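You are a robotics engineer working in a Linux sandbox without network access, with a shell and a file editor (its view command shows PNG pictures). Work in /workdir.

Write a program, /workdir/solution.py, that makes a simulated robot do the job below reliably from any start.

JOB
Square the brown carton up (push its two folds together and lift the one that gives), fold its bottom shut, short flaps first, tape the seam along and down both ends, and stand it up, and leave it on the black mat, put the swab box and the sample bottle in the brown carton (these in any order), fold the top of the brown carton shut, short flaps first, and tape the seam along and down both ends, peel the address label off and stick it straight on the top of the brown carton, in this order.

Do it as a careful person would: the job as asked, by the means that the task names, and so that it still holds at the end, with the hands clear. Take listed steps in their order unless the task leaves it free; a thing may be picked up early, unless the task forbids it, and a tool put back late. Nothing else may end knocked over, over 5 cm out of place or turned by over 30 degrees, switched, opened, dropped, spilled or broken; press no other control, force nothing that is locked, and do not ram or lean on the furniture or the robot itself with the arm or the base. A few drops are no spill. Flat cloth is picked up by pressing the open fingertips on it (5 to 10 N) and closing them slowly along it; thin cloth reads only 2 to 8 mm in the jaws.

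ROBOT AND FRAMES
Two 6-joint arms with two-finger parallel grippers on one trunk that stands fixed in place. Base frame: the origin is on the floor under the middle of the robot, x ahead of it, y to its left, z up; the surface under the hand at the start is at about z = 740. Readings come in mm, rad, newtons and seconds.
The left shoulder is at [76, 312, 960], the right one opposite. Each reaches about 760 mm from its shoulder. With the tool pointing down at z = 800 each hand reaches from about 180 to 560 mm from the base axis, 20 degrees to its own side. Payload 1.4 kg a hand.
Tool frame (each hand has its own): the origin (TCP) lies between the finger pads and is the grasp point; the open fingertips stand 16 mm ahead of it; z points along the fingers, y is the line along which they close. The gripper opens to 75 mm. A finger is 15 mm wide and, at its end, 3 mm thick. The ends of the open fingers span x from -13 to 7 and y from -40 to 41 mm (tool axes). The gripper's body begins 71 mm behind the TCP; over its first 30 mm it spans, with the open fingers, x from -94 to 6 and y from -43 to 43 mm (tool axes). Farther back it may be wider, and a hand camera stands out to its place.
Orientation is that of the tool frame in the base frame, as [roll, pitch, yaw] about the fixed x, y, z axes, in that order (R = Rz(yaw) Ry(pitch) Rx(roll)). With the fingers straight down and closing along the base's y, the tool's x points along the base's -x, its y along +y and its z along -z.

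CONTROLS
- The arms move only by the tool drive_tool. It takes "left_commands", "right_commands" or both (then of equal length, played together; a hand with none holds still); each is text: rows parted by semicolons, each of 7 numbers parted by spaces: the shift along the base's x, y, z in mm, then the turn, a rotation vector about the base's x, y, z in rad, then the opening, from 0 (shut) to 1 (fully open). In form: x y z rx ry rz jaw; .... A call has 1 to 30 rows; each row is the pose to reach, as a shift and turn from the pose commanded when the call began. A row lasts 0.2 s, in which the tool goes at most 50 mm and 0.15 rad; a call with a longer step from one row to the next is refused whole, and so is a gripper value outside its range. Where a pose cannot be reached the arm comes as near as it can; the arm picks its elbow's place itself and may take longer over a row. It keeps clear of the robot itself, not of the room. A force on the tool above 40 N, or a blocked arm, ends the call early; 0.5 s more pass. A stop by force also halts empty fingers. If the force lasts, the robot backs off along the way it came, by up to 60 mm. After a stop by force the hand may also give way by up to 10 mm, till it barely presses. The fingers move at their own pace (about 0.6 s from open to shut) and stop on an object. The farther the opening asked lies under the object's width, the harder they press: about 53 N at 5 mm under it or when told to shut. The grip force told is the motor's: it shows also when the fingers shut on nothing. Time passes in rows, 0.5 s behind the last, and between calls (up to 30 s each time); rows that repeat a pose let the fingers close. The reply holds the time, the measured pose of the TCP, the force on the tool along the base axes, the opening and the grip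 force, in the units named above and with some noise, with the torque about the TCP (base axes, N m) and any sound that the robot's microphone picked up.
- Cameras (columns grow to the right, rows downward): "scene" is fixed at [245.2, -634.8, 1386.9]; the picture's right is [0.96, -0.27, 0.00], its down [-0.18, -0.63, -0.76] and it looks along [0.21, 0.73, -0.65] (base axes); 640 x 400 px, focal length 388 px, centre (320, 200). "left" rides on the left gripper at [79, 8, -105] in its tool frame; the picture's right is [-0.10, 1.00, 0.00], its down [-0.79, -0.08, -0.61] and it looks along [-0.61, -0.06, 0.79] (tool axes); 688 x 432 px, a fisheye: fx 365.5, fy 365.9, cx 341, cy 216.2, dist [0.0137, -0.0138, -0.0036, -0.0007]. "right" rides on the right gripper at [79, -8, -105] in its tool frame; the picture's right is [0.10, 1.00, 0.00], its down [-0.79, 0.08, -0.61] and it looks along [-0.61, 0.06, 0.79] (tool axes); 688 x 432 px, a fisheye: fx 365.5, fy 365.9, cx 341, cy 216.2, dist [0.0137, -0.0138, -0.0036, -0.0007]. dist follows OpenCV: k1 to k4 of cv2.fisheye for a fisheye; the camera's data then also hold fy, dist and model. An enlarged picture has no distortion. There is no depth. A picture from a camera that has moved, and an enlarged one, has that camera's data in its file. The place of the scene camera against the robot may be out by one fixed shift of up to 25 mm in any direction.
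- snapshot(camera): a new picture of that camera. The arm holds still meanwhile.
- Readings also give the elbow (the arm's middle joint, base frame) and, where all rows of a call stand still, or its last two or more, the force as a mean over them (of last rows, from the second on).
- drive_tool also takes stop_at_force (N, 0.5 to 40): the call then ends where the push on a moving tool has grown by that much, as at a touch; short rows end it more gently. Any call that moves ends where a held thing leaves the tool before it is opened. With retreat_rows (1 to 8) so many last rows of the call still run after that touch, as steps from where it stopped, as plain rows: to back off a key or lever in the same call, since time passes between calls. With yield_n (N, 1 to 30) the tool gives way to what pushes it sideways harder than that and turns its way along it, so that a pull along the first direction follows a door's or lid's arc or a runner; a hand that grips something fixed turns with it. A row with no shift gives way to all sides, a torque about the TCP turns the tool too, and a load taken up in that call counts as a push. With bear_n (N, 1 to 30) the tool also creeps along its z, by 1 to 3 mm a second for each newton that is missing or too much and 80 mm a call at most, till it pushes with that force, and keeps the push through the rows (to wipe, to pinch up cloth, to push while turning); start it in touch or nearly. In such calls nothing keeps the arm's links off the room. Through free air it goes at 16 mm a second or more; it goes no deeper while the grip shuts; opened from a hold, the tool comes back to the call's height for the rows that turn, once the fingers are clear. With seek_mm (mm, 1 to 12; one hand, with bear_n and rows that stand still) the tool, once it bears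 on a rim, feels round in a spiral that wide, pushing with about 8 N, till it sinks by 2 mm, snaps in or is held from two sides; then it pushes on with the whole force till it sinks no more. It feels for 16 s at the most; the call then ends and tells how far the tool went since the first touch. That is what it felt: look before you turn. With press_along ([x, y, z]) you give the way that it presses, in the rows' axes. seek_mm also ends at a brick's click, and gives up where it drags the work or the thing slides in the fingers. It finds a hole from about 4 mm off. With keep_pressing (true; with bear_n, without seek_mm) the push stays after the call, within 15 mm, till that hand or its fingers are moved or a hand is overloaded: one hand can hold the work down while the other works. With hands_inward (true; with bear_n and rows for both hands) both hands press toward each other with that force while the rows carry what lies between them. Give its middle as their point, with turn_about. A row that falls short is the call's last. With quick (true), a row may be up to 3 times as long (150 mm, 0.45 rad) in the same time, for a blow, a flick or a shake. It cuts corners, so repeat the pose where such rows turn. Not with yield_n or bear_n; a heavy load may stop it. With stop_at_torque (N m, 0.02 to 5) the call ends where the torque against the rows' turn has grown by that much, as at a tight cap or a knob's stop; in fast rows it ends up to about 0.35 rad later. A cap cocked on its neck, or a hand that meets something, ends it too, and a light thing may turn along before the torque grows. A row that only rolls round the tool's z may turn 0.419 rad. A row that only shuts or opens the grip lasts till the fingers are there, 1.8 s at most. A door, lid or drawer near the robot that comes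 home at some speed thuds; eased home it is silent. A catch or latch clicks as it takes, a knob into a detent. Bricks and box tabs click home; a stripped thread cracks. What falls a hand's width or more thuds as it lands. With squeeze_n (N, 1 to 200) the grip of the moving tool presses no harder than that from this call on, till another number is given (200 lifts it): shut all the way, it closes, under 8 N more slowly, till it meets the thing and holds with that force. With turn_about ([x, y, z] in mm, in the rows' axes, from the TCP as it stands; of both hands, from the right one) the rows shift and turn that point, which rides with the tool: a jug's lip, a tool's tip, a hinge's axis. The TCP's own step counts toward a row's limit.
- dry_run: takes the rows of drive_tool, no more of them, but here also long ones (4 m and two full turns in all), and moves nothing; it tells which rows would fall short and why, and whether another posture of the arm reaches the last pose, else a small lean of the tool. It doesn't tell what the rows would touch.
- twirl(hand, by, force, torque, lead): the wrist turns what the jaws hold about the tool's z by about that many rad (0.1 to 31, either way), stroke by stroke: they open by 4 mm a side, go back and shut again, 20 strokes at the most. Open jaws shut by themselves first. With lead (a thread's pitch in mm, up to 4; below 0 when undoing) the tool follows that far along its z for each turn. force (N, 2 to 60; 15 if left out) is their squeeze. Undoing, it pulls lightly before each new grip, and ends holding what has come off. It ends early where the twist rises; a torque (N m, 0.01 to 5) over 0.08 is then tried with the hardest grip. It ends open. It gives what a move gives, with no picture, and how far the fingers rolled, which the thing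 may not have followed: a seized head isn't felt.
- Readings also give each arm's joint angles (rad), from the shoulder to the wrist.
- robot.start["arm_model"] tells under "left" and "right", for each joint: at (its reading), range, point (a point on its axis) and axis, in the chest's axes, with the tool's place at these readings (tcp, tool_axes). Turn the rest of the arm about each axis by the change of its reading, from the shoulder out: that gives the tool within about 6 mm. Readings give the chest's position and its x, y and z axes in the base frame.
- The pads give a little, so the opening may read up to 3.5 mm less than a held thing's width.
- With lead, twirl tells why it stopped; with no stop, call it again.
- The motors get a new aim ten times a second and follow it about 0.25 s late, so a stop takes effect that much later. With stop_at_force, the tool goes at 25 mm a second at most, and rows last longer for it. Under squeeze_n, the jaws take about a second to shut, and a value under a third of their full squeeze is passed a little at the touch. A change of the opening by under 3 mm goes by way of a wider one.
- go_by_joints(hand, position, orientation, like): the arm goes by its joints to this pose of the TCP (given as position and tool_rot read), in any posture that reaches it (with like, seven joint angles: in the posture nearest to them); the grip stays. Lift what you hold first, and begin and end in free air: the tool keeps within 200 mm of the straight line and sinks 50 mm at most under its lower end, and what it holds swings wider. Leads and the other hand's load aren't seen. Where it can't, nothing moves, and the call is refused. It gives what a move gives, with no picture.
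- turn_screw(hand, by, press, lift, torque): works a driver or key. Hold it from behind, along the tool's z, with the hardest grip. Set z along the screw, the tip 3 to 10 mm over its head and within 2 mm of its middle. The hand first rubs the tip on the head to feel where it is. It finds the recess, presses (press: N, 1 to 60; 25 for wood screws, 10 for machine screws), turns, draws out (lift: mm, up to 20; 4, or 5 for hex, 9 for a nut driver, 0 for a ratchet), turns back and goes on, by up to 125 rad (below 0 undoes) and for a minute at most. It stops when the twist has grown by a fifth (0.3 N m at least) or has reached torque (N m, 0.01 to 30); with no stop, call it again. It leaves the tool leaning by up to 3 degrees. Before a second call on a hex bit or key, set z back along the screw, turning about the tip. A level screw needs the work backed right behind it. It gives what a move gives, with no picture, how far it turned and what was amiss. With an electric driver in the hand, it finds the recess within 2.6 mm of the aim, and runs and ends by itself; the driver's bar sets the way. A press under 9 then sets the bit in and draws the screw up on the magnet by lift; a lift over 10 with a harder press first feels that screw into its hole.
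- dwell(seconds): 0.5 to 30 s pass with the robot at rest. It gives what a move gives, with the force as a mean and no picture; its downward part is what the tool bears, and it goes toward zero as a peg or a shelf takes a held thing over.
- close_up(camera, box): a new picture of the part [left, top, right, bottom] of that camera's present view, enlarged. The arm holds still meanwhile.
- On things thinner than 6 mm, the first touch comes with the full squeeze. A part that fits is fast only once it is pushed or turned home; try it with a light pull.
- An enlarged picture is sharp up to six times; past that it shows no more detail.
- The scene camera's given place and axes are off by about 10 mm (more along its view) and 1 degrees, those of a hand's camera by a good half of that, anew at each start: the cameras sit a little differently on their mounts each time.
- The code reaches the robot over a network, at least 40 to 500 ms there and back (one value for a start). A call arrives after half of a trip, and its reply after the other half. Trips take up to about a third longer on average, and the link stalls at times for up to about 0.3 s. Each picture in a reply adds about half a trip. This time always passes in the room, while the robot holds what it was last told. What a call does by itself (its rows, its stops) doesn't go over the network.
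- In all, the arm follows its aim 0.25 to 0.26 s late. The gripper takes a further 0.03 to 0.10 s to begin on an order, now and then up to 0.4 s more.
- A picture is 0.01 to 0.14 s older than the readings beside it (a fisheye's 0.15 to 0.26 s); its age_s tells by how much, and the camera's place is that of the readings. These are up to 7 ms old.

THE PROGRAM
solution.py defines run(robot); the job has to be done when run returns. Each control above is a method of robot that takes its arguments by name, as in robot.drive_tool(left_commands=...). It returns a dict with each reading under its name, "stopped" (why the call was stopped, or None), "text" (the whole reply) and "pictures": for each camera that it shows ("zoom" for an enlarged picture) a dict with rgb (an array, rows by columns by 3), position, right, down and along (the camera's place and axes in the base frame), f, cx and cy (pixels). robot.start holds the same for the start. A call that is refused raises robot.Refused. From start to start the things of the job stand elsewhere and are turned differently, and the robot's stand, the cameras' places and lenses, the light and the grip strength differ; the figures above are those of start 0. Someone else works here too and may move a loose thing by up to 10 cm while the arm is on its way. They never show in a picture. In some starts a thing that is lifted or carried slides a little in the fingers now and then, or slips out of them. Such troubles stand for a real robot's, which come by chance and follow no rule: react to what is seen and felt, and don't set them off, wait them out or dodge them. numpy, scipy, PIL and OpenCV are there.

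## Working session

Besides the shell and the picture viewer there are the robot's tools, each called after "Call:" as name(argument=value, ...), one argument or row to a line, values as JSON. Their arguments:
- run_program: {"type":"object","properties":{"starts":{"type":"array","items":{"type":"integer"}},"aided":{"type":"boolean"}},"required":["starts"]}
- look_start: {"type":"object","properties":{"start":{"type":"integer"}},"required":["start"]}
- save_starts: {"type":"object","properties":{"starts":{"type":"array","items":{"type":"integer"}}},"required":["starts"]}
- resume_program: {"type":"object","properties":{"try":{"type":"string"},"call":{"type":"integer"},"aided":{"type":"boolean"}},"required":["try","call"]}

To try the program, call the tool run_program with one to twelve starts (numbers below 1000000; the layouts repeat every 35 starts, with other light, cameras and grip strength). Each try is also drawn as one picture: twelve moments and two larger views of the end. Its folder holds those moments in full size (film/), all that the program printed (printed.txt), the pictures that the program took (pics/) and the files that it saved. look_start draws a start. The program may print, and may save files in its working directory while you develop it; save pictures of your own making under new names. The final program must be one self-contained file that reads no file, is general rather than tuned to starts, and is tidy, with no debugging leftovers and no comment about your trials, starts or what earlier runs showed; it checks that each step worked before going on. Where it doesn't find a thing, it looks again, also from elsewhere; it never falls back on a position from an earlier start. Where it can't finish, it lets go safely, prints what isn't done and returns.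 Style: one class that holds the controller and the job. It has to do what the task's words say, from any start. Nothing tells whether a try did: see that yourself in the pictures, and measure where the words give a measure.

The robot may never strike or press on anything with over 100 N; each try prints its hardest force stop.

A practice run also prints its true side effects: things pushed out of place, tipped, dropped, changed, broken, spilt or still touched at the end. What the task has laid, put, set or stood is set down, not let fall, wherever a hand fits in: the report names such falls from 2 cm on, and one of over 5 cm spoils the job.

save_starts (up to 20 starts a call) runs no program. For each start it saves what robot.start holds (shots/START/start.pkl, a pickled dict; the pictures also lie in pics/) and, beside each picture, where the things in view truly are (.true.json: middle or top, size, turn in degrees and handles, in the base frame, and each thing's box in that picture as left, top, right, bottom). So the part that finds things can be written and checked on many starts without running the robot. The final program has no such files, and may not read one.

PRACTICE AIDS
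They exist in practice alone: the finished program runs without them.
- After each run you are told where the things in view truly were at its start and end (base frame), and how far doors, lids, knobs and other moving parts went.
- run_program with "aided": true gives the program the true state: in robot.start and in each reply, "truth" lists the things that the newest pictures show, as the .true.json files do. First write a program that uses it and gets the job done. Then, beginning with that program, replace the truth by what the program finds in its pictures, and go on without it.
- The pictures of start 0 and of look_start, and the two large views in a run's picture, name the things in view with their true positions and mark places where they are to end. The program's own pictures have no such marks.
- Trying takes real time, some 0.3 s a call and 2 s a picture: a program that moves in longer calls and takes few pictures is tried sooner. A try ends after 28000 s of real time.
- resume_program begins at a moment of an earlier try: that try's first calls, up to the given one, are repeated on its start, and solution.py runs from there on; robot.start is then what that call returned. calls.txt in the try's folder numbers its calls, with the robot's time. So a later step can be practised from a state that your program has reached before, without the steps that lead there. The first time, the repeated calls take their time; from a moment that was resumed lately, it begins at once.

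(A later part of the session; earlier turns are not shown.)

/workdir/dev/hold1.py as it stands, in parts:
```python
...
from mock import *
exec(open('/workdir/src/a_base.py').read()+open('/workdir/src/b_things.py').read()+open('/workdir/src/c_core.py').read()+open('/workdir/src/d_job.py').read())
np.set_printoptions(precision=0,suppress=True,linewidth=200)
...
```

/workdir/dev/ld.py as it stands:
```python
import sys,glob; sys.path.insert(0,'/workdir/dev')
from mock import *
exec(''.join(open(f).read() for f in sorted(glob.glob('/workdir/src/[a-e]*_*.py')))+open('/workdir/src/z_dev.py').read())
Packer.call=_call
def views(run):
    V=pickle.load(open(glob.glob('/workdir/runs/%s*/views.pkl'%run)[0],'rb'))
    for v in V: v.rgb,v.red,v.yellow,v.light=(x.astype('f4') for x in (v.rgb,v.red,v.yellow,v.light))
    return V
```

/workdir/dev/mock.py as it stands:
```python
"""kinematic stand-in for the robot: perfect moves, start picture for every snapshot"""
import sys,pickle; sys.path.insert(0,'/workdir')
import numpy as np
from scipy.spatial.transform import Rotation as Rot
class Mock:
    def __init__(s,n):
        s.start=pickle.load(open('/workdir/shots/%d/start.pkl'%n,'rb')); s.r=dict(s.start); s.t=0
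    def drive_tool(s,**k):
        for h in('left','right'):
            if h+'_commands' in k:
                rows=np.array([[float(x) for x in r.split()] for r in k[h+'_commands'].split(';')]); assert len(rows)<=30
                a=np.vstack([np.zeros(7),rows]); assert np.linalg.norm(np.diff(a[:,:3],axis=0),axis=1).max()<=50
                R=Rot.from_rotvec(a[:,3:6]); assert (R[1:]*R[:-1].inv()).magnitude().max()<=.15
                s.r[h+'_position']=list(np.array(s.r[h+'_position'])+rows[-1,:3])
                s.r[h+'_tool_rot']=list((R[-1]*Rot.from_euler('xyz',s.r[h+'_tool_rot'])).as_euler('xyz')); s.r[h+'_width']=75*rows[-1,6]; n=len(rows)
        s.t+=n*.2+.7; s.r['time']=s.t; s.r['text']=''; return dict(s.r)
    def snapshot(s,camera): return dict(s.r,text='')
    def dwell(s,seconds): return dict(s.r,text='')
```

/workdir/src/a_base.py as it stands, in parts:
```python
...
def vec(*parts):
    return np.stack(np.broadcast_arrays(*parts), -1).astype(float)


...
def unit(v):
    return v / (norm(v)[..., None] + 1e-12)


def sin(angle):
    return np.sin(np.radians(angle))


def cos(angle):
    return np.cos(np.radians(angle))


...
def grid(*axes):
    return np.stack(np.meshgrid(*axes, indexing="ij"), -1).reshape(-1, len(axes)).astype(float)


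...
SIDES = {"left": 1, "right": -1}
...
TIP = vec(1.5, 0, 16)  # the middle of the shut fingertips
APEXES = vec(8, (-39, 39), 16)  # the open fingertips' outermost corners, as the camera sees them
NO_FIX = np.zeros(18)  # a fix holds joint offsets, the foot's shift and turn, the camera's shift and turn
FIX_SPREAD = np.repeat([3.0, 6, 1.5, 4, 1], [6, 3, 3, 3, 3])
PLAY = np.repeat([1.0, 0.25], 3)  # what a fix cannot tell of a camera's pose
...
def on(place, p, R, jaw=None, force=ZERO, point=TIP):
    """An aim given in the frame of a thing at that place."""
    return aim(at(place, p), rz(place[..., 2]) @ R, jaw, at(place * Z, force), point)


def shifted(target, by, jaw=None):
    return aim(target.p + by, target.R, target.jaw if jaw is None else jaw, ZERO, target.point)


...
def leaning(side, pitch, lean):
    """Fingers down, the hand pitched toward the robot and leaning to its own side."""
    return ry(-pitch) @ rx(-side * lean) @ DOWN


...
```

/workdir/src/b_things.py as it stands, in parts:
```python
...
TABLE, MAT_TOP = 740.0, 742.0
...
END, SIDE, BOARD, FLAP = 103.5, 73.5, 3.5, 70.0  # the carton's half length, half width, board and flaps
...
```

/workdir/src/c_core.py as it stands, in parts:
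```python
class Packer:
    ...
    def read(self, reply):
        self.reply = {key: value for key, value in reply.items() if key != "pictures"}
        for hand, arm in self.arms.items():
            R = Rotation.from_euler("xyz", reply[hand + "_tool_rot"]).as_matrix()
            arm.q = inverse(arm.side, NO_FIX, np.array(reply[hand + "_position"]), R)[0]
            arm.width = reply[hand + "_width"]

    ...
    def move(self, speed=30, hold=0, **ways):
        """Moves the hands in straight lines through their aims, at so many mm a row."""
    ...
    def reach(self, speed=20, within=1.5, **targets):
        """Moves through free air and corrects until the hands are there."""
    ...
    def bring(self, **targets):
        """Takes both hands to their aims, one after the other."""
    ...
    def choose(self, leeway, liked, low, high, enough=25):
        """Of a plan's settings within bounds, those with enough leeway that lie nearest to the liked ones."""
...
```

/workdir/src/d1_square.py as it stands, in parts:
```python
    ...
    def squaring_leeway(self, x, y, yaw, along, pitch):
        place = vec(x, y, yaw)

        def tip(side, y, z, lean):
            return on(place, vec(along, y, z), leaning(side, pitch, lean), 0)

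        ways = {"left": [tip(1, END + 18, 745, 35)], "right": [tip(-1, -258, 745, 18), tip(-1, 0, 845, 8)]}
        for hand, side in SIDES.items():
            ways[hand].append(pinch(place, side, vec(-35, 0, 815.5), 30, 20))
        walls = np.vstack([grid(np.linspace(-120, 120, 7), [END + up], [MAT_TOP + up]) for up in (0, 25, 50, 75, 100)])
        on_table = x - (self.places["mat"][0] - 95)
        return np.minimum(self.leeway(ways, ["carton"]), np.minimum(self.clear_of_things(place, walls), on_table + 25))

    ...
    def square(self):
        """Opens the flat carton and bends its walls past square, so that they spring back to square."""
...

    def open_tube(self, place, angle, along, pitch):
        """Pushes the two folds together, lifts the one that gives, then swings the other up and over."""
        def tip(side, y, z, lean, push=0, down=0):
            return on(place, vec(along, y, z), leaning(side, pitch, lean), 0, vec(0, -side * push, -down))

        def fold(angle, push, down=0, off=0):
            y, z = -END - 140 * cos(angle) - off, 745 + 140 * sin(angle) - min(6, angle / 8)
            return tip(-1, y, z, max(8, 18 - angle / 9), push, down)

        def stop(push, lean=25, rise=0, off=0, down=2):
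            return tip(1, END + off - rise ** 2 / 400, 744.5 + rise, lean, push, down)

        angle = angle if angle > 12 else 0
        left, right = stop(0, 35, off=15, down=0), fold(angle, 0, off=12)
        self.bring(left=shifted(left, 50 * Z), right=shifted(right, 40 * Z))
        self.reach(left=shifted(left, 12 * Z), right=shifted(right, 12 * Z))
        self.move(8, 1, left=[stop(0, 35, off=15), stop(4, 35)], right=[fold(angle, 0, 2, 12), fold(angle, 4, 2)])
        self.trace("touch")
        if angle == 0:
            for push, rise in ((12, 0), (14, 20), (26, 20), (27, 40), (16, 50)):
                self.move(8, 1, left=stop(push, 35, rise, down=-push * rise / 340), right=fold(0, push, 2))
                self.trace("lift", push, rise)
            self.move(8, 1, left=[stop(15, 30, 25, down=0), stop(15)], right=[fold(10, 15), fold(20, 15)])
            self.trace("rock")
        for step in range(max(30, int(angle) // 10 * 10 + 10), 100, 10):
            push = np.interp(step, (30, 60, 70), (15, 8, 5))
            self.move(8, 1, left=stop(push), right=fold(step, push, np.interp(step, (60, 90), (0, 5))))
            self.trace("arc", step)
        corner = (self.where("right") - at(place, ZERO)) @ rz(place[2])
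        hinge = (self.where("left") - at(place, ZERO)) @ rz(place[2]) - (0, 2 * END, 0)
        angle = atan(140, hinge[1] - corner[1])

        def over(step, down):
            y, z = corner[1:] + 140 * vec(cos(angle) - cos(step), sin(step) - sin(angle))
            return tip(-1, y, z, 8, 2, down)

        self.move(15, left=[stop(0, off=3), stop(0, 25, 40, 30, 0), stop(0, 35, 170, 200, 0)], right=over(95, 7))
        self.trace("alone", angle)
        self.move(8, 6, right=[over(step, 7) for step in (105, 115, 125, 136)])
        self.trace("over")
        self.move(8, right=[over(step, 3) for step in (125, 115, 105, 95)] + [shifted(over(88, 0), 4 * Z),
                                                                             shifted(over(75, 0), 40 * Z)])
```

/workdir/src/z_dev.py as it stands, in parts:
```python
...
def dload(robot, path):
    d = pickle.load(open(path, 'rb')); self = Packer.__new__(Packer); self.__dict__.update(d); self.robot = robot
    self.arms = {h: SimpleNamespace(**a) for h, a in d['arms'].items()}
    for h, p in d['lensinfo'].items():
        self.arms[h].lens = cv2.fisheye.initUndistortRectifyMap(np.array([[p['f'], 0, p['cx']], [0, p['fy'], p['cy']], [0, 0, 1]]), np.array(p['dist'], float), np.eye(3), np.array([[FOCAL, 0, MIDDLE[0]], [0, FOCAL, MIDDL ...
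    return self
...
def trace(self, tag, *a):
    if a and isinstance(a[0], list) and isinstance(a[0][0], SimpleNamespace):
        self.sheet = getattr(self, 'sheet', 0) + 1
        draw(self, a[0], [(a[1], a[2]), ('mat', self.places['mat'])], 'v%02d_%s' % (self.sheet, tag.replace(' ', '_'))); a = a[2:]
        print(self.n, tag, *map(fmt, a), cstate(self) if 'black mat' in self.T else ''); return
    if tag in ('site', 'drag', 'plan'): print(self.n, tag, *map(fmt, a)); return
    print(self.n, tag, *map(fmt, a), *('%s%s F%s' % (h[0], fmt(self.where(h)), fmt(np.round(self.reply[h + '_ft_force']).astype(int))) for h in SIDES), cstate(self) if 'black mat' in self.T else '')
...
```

View /workdir/view/a.png

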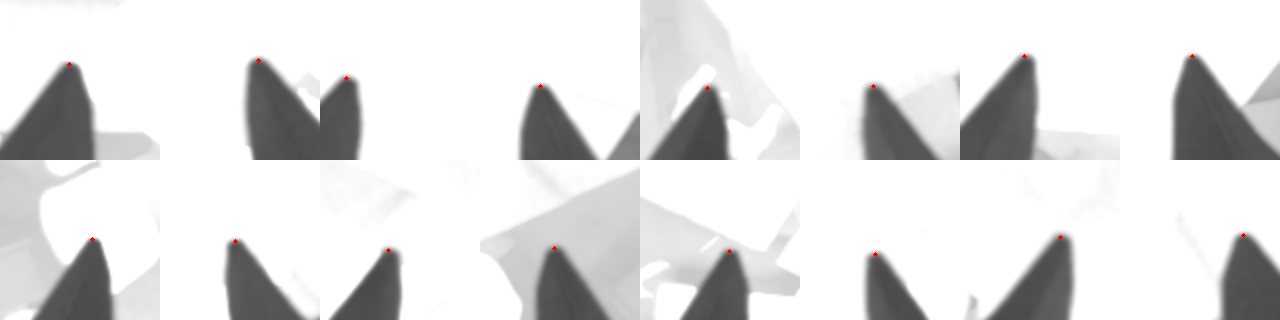

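```bash
cd /workdir && python3 - <<'EOF'
s=open('src/a_base.py').read()
s=s.replace('APEXES = vec(8, (-39, 39), 16)','APEXES = vec(6, (-39, 39), 14.5)')
s=s.replace('FIX_SPREAD = np.repeat([3.0, 6, 1.5, 4, 1], [6, 3, 3, 3, 3])','FIX_SPREAD = np.repeat([2.5, 3, 0.8, 6, 0.8], [6, 3, 3, 3, 3])')
open('src/a_base.py','w').write(s)
s=open('src/d1_square.py').read()
s=s[:s.index('    def open_tube(')]+'''    def open_tube(self, place, angle, along, pitch):
        """Pushes the two folds together, lifts the one that gives, then squeezes on until the walls are past square."""
        def tip(side, y, z, lean, force):
            return on(place, vec(along, y, z), leaning(side, pitch, lean), 0, force)

        def squeeze(angle, push, tilt=0, rise=0, off=0, down=0):
            """Both folds, the carton being open by that angle and tilted up at its left."""
            slope, corner = angle - tilt, 2 + angle / 30
            left = vec(-100 + 200 * cos(tilt) + 4 + off - rise ** 2 / 400, 744.5 + 200 * sin(tilt) + rise)
            right = vec(-104 - 140 * cos(slope) - off, 745 + 140 * sin(slope) - corner)
            force = push * np.r_[0, unit(right - left)]
            resting = tilt == rise == 0
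            return {"left": tip(1, *left, 35, force * (1, 1, 0) - 2 * Z if resting else force),
                    "right": tip(-1, *right, max(10, 18 - angle / 9), -force - down * Z)}

        def play(*stages, hold=1):
            self.move(8, hold, **{hand: [stage[hand] for stage in stages] for hand in SIDES})

        angle = angle if angle > 12 else 0
        beside = squeeze(angle, 0, off=13)
        self.bring(**{hand: shifted(target, 45 * Z) for hand, target in beside.items()})
        self.reach(**{hand: shifted(target, 12 * Z) for hand, target in beside.items()})
        play(squeeze(angle, 0, off=13, down=2), squeeze(angle, 4, down=2))
        self.trace("touch")
        if angle == 0:
            play(squeeze(0, 13, down=2), squeeze(0, 14, rise=20, down=2))
            self.trace("lift")
            play(squeeze(0, 26, rise=20, down=2), squeeze(0, 27, rise=40, down=2), hold=3)
            self.trace("lift")
            play(squeeze(0, 17, rise=50, down=2), squeeze(10, 16, rise=25), squeeze(20, 15))
            self.trace("rock")
        for step in range(max(30, int(angle) // 10 * 10 + 10), 111, 20):
            play(*(squeeze(a, np.interp(a, (30, 50, 70, 90), (14, 8.5, 6.5, 6))) for a in (step - 10, step)))
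            self.trace("arc", step)
        for tilt in (10, 20, 28):
            play(squeeze(110 + tilt, 8, tilt))
            self.trace("over", tilt)
        play(squeeze(138, 8, 28), hold=15)
        play(*(squeeze(110 + tilt, 2 + tilt / 8, tilt) for tilt in (20, 10, 0)))
        self.trace("back")
        play(squeeze(98, 1), squeeze(86, 0), squeeze(84, 0, off=12))
        self.trace("off")

'''
s=s.replace('''tip(-1, 0, 845, 8)]}''','''tip(-1, -58, 872, 10)]}''')
s=s.replace('''        walls = np.vstack([grid(np.linspace(-120, 120, 7), [END + up], [MAT_TOP + up]) for up in (0, 25, 50, 75, 100)])''','''        walls = np.vstack([grid(np.linspace(-120, 120, 7), [y], [z]) for y, z in ((-243, 748), (END, 748), (130, 815))])''')
open('src/d1_square.py','w').write(s)
EOF
cat > dev/t6.py <<'EOF'
exec(open('/workdir/dev/ld.py').read())
P=dload(None,'/workdir/runs/056_start26/step0.pkl'); mat=P.places['mat']; print(P.places)
site,best=P.choose(P.squaring_leeway,(mat[0],0,0,0,5),(mat[0]-70,mat[1]-60,-18,-30,0),(mat[0]+90,mat[1]+170,18,30,35)); print(site,best)
for n in list(P.solids):
    S=P.solids.pop(n); print(n,P.squaring_leeway(*site[:,None])); P.solids[n]=S
EOF
python3 dev/t6.py; ./res -
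```

```text
{'mat': array([350.1, -65.8,  -2.6]), 'flat': array([427.3, -38.2, 111.8]), 'gun': array([ 369.3, -367.2,    4.6]), 'box': array([395.2, 202.2,  68.8]), 'bottle': array([290.8, 269.4,  -2.6]), 'label': array([499.8, 216.8,  -2.7]), 'carton': array([427.3, -38.2, 111.8])}
[360.9  -9.3   0.  -12.2  19.7] 5.287369078589423
rack [5.3]
leaflet [5.3]
wall [5.3]
towel [5.3]
clutter [5.3]
gun [6.1]
box [5.3]
bottle [5.3]
label [5.3]
carton [5.3]
1167 solution.py
```

Call:
run_program(
  starts=[0,26],
  aided=true,
)

```text
start 0: the program ran to its end; ended at 101 s after 51 calls; force stops 0; side effects: none; picture: runs/057_start0/film.png
truly, at the start (base frame, mm): brown carton middle [382.0, -87.0, 744.0], turned -94.0 degrees; black mat top [435.0, -50.0, 742.0], turned -90.0 degrees; swab box middle [465.0, 234.0, 760.0], turned 28.0 degrees; brown carton inside top [338.0, -84.0, 815.0], turned -94.0 degrees; sample bottle middle [322.0, 204.0, 777.0], turned -44.0 degrees; address label middle [591.0, 230.0, 815.0], turned -86.0 degrees; brown carton left bottom flap middle [302.0, -51.0, 750.0], turned to 0.0 degrees (shut 90.0, open 0.0); brown carton front bottom flap middle [296.0, -81.0, 744.0], turned to 0.0 degrees (shut 90.0, open 0.0); brown carton left wall middle [384.0, -57.0, 750.0], turned to 2.0 degrees (shut 90.0, open 0.0); brown carton back bottom flap middle [287.0, -221.0, 753.0], turned to 0.0 degrees (shut 90.0, open 0.0); brown carton back wall middle [373.0, -226.0, 753.0], turned to 178.0 degrees (shut 90.0, open 0.0); brown carton right bottom flap middle [289.0, -251.0, 746.0], turned to -0.0 degrees (shut 90.0, open 0.0); brown carton left top flap middle [467.0, -62.0, 750.0], turned to 0.0 degrees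 (shut 90.0, open 0.0); brown carton right wall middle [372.0, -257.0, 746.0], turned to 2.0 degrees (shut 90.0, open 0.0); brown carton front top flap middle [469.0, -92.0, 744.0], turned to 0.0 degrees (shut 90.0, open 0.0); brown carton back top flap middle [460.0, -232.0, 753.0], turned to 0.0 degrees (shut 90.0, open 0.0)
truly, at the end (base frame, mm): brown carton middle [375.0, -98.0, 744.0], turned -100.0 degrees; swab box middle [465.0, 234.0, 760.0], turned 28.0 degrees; sample bottle middle [322.0, 204.0, 777.0], turned -44.0 degrees; address label middle [591.0, 230.0, 815.0], turned -86.0 degrees; brown carton back wall middle [375.0, -95.0, 887.0], turned to 88.6 degrees (shut 90.0, open 0.0); brown carton left wall middle [393.0, 4.0, 816.0], turned to 91.4 degrees (shut 90.0, open 0.0); brown carton left bottom flap middle [312.0, 18.0, 816.0], turned to -0.0 degrees (shut 90.0, open 0.0); brown carton back bottom flap middle [290.0, -79.0, 887.0], turned to 0.0 degrees (shut 90.0, open 0.0); brown carton right wall middle [357.0, -197.0, 816.0], turned to 91.4 degrees (shut 90.0, open 0.0); brown carton right bottom flap middle [276.0, -182.0, 816.0], turned to -0.0 degrees (shut 90.0, open 0.0); brown carton back top flap middle [460.0, -110.0, 888.0], turned to -1.2 degrees (shut 90.0, open 0.0); brown carton left top flap middle [474.0, -11.0, 816.0], turned to 1.4 degrees (shut 90.0, open 0.0); brown carton right top flap middle [438.0, -211.0, 816.0], turned to -0.0 degrees (shut 90.0, open 0.0); brown carton front bottom flap middle [290.0, -83.0, 744.0], turned to 0.1 degrees (shut 90.0, open 0.0); brown carton front top flap middle [460.0, -113.0, 744.0], turned to 0.6 degrees (shut 90.0, open 0.0); red tape gun middle [507.0, -377.0, 769.0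], turned 2.0 degrees
truly, parts that move: brown carton left bottom flap turns from 90 (shut) to 0 (open) degrees: 0 at the start, 0 to 0 on the way, -0 at the end; brown carton front bottom flap turns from 90 (shut) to 0 (open) degrees: 0 at the start, 0 to 0.1 on the way, 0.1 at the end; brown carton left wall turns from 90 (shut) to 0 (open) degrees: 2 at the start, 2 to 135 on the way, 91.4 at the end; brown carton back bottom flap turns from 90 (shut) to 0 (open) degrees: 0 at the start, 0 to 0 on the way, 0 at the end; brown carton back wall turns from 90 (shut) to 0 (open) degrees: 178 at the start, 45 to 178 on the way, 88.6 at the end; brown carton right bottom flap turns from 90 (shut) to 0 (open) degrees: -0 at the start, -0 to -0 on the way, -0 at the end; brown carton left top flap turns from 90 (shut) to 0 (open) degrees: 0 at the start, 0 to 6.2 on the way, 1.4 at the end; brown carton right wall turns from 90 (shut) to 0 (open) degrees: 2 at the start, 2 to 135 on the way, 91.4 at the end

start 26: the program ran to its end; ended at 191 s after 98 calls; force stops 0; side effects: none; picture: runs/057_start26/film.png
truly, at the start (base frame, mm): brown carton middle [343.0, -55.0, 744.0], turned 26.0 degrees; black mat top [335.0, -50.0, 742.0], turned -90.0 degrees; swab box middle [361.0, 213.0, 760.0], turned 72.0 degrees; brown carton inside top [362.0, -96.0, 815.0], turned 26.0 degrees; sample bottle middle [252.0, 272.0, 777.0], turned -164.0 degrees; address label middle [469.0, 233.0, 815.0], turned -91.0 degrees; brown carton left bottom flap middle [351.0, -143.0, 750.0], turned to 0.0 degrees (shut 90.0, open 0.0); brown carton left wall middle [315.0, -68.0, 750.0], turned to 2.0 degrees (shut 90.0, open 0.0); brown carton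 front bottom flap middle [380.0, -133.0, 744.0], turned to 0.0 degrees (shut 90.0, open 0.0); brown carton left top flap middle [280.0, 6.0, 750.0], turned to 0.0 degrees (shut 90.0, open 0.0); brown carton front top flap middle [305.0, 22.0, 744.0], turned to 0.0 degrees (shut 90.0, open 0.0); brown carton back top flap middle [431.0, 83.0, 753.0], turned to 0.0 degrees (shut 90.0, open 0.0); brown carton back bottom flap middle [506.0, -73.0, 753.0], turned to 0.0 degrees (shut 90.0, open 0.0); brown carton back wall middle [469.0, 5.0, 753.0], turned to 178.0 degrees (shut 90.0, open 0.0); brown carton right top flap middle [460.0, 93.0, 746.0], turned to -0.0 degrees (shut 90.0, open 0.0); red tape gun middle [362.0, -352.0, 769.0], turned 8.0 degrees
truly, at the end (base frame, mm): brown carton middle [349.0, 2.0, 744.0], turned -89.0 degrees; black mat top [335.0, -50.0, 742.0], turned -90.0 degrees; swab box middle [361.0, 213.0, 760.0], turned 72.0 degrees; brown carton inside top [304.0, 2.0, 815.0], turned -89.0 degrees; sample bottle middle [252.0, 272.0, 777.0], turned -164.0 degrees; address label middle [469.0, 233.0, 815.0], turned -91.0 degrees; brown carton left bottom flap middle [266.0, 31.0, 750.0], turned to 0.3 degrees (shut 90.0, open 0.0); brown carton back wall middle [350.0, -138.0, 753.0], turned to 178.0 degrees (shut 90.0, open 0.0); brown carton back bottom flap middle [264.0, -139.0, 752.0], turned to 0.4 degrees (shut 90.0, open 0.0); brown carton front bottom flap middle [262.0, 1.0, 744.0], turned to 0.1 degrees (shut 90.0, open 0.0); brown carton left wall middle [348.0, 32.0, 750.0], turned to 2.0 degrees (shut 90.0, open 0.0); brown carton back top flap middle [437.0, -137.0, 752.0], turned to 0.4 degrees (shut 90.0, open 0.0); brown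 carton front top flap middle [435.0, 3.0, 744.0], turned to 0.0 degrees (shut 90.0, open 0.0); brown carton left top flap middle [431.0, 33.0, 750.0], turned to 0.3 degrees (shut 90.0, open 0.0); red tape gun middle [362.0, -352.0, 769.0], turned 8.0 degrees; label feeder middle [495.0, 232.0, 777.0], turned -91.0 degrees
truly, parts that move: brown carton left bottom flap turns from 90 (shut) to 0 (open) degrees: 0 at the start, 0 to 0.4 on the way, 0.3 at the end; brown carton left wall turns from 90 (shut) to 0 (open) degrees: 2 at the start, 2 to 2 on the way, 2 at the end; brown carton front bottom flap turns from 90 (shut) to 0 (open) degrees: 0 at the start, 0 to 0.1 on the way, 0.1 at the end; brown carton left top flap turns from 90 (shut) to 0 (open) degrees: 0 at the start, 0 to 0.5 on the way, 0.3 at the end; brown carton front top flap turns from 90 (shut) to 0 (open) degrees: 0 at the start, 0 to 0.1 on the way, 0 at the end; brown carton back top flap turns from 90 (shut) to 0 (open) degrees: 0 at the start, 0 to 0.7 on the way, 0.4 at the end; brown carton back bottom flap turns from 90 (shut) to 0 (open) degrees: 0 at the start, 0 to 0.7 on the way, 0.4 at the end; brown carton back wall turns from 90 (shut) to 0 (open) degrees: 178 at the start, 178 to 178 on the way, 178 at the end
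```

```bash
cd /workdir && ./logs
```

```text
== 057_start0
DONE 0 survey the table call 23 time 40.6
mat(1.2 13 1.5) flat(6 -2.8 1.5) apex (-7 -5 8 -6) (-27 2.8 -10 6) gun(11 1.5 0.4) box(1.9 3 5) bottle(2.7 2.6 0.0) label(1.1 5 1.2)
27 tube (391 -74 -4) 1.9 C=[385 -75 744] y-94 t0 
27 site (390 -27 -1.1 -14 4) 25 (391 -74 -4) (-1.1 7) 12
33 touch l(396 26 744) F(-2 3 1) r(371 -313 743) F(1 -3 0) C=[387 -73 744] y-94 t0 
34 lift l(397 23 763) F(5 12 -1) r(373 -310 744) F(-3 -11 0) C=[391 -73 756] y-94 t3 
35 lift l(398 17 784) F(3 24 0) r(374 -307 746) F(-2 -23 -3) C=[392 -74 770] y-95 t6 
36 rock l(396 26 744) F(0 15 5) r(375 -303 791) F(-1 -14 1) C=[392 -69 758] y-94 t8 
37 arc 30 l(396 27 744) F(4 13 5) r(375 -299 811) F(-1 -15 2) C=[392 -68 764] y-94 t12 
38 arc 50 l(397 28 744) F(2 10 6) r(374 -290 844) F(-1 -16 3) C=[392 -64 774] y-95 t17 
39 arc 70 l(397 30 743) F(-2 8 6) r(370 -279 870) F(-3 -22 6) C=[391 -61 781] y-96 t22 
40 arc 90 l(397 30 743) F(3 7 6) r(381 -173 881) F(-4 -3 0) C=[391 -70 746] y-95 t0 LW=91
41 arc 110 l(398 28 743) F(-1 10 4) r(374 -137 868) F(-5 -7 0) C=[384 -92 750] y-99 t3 LT=6 LW=119
42 over 10 l(395 15 784) F(1 7 -4) r(379 -131 871) F(-2 -8 6) C=[ 376 -100  770] y-101 t15 LT=3 LW=135
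43 over 20 l(395 13 809) F(-1 9 -8) r(379 -134 876) F(-1 -13 19) C=[377 -93 780] y-100 t22 LW=135
44 over 28 l(394 6 831) F(4 9 -9) r(377 -140 880) F(0 -15 26) C=[377 -90 789] y-100 t27 LW=135
46 back l(398 28 743) F(-2 5 5) r(380 -132 871) F(-4 -2 2) C=[375 -99 752] y-101 t5 LT=3 LW=125
47 off l(400 35 743) F(0 -2 2) r(375 -196 885) F(1 2 9) C=[378 -99 744] y-100 t0 LW=94
51 tube (372 -88 -7) 91 C=[380 -85 744] y-100 t0 LW=91
DONE 1 square the carton up call 51 time 100.6
calls 51 cpu 9 time 100.6
== 057_start26
DONE 0 survey the table call 22 time 35.5
mat(3 -5 -1.5) flat(2.0 2.8 -0.6) apex (-8 8 -4 7) (-7 -8 -4 -8) gun(5 0.2 -1.4) box(1.6 2.7 0.8) bottle(1.4 6 0.0) label(1.8 4 0.8)
26 tube (344 -61 114) 1.7 C=[348 -59 744] y26 t0 
26 site (369 2.3 5 -15 10) -1.8 (344 -61 114) (-26 22) -648
26 drag (408 -32 114) (350 -67 71) 10 12
35 tube (290 -62 81) 1.2 C=[287 -61 744] y-7 t0 
35 site (358 -2.5 -0.2 -17 19) 2.4 (290 -62 81) (-8 16) -164
35 drag (359 -73 81) (332 -52 58) 9 15
44 tube (265 -22 65) 1.7 C~[267 -23 744] y-25 t0 
44 site (358 -2.2 0.2 -14 21) 2.4 (265 -22 65) (0.0 5) -122
44 drag (328 -52 65) (337 -59 36) 5 16
53 tube (290 -8 44) 0.0 C=[291  -9 744] y-46 t0 
53 site (359 -2.2 -0.2 -22 21) 4 (290 -8 44) (-25 6) -38
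53 drag (339 -58 44) (352 -73 1.5) 8 13
62 tube (353 -6 4) 0.0 C~[349  -8 744] y-84 t0 
62 site (354 0.5 0.1 -1.6 17) -1.6 (353 -6 4) (0.0 5) -15
62 drag (358 -76 4) (356 -65 -0.1) 11 12
71 tube (352 -7 1.2) 1.9 C~[350  -8 744] y-84 t0 
71 site (356 -2.8 0.1 -21 7) -0.5 (352 -7 1.2) (-7 8) -7
71 drag (354 -77 1.2) (355 -72 -0.2) 10 12
80 tube (351 -8 1.4) 1.1 C=[353  -4 744] y-87 t0 
80 site (360 -1.5 -0.1 -29 20) 4 (351 -8 1.4) (-4 7) -8
80 drag (353 -78 1.4) (360 -70 -0.5) 10 12
89 tube (356 -1.7 -0.7) 1.5 C~[356  -2 744] y-89 t0 
89 site (360 -1.7 -0.1 -26 19) 4 (356 -1.7 -0.7) (-14 14) -0.9
89 drag (355 -72 -0.7) (357 -72 -0.9) 10 12
98 tube (357 -1.0 -1.0) 0.4 C~[356  -2 744] y-89 t0 
  File "solution.py", line 1156, in run
    step(); dsave(self, 'step%d' % k); print('DONE', k, name, 'call', self.n, 'time', self.reply['time'])
    ~~~~^^
  File "solution.py", line 1025, in square
    place, settings = self.align_flat(place)
                      ~~~~~~~~~~~~~~~^^^^^^^
  File "solution.py", line 989, in align_flat
    raise RuntimeError("the flat carton does not come to a place where it can be opened")
RuntimeError: the flat carton does not come to a place where it can be opened
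calls 98 cpu 21 time 191.3
```

```bash
cd /workdir; ls; ls src; wc -l src/*; cat res build logs
```

```text
build
dev
last
logs
pics
res
runs
shots
solution.py
src
start0
view
a_base.py
b_things.py
c_core.py
d0_survey.py
d1_square.py
d9_work.py
e_run.py
hook.py
z_dev.py
  355 src/a_base.py
   56 src/b_things.py
  446 src/c_core.py
   85 src/d0_survey.py
  133 src/d1_square.py
    2 src/d9_work.py
    3 src/e_run.py
   22 src/hook.py
   65 src/z_dev.py
 1167 total
#!/bin/bash
# res RUN FIRST [LAST]: dev build that resumes from the checkpoint before step FIRST of that run ("-" = from the start)
cd /workdir
if [ "$1" = - ]; then P=None; F=0; else D=$(ls -d runs/$1* | head -1); P="'/workdir/$D/step$(($2-1)).pkl'"; F=$2; python3 -c "
import pickle; print('${D##*/}','call',pickle.load(open($P,'rb'))['n'])"; fi
sed "1s|.*|RESUME, FIRST, LAST = $P, $F, ${3:-99}|" src/hook.py > /tmp/hook.py; ./build /tmp/hook.py
#!/bin/bash
# build [hook.py] : dev build with the hook file appended; "final" builds the clean program
cd /workdir
if [ "$1" = final ]; then cat src/[a-e]*_*.py > solution.py; else cat src/[a-e]*_*.py src/z_dev.py ${1:-src/hook.py} > solution.py; fi
python3 -c "import ast;ast.parse(open('solution.py').read())" && wc -l solution.py
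#!/bin/bash
# logs of the newest run's starts
N0=$(ls -d /workdir/runs/* | sort -V | tail -1 | sed 's/.*\///; s/_.*//'); N0=${R:-$N0}
for d in $(ls -d /workdir/runs/${N0}_* | sort -V); do echo "== ${d##*/}"; cat $d/log.txt | grep -E "${G:-.}" | cut -c1-${W:-220} | tail -${N:-60}; done
```

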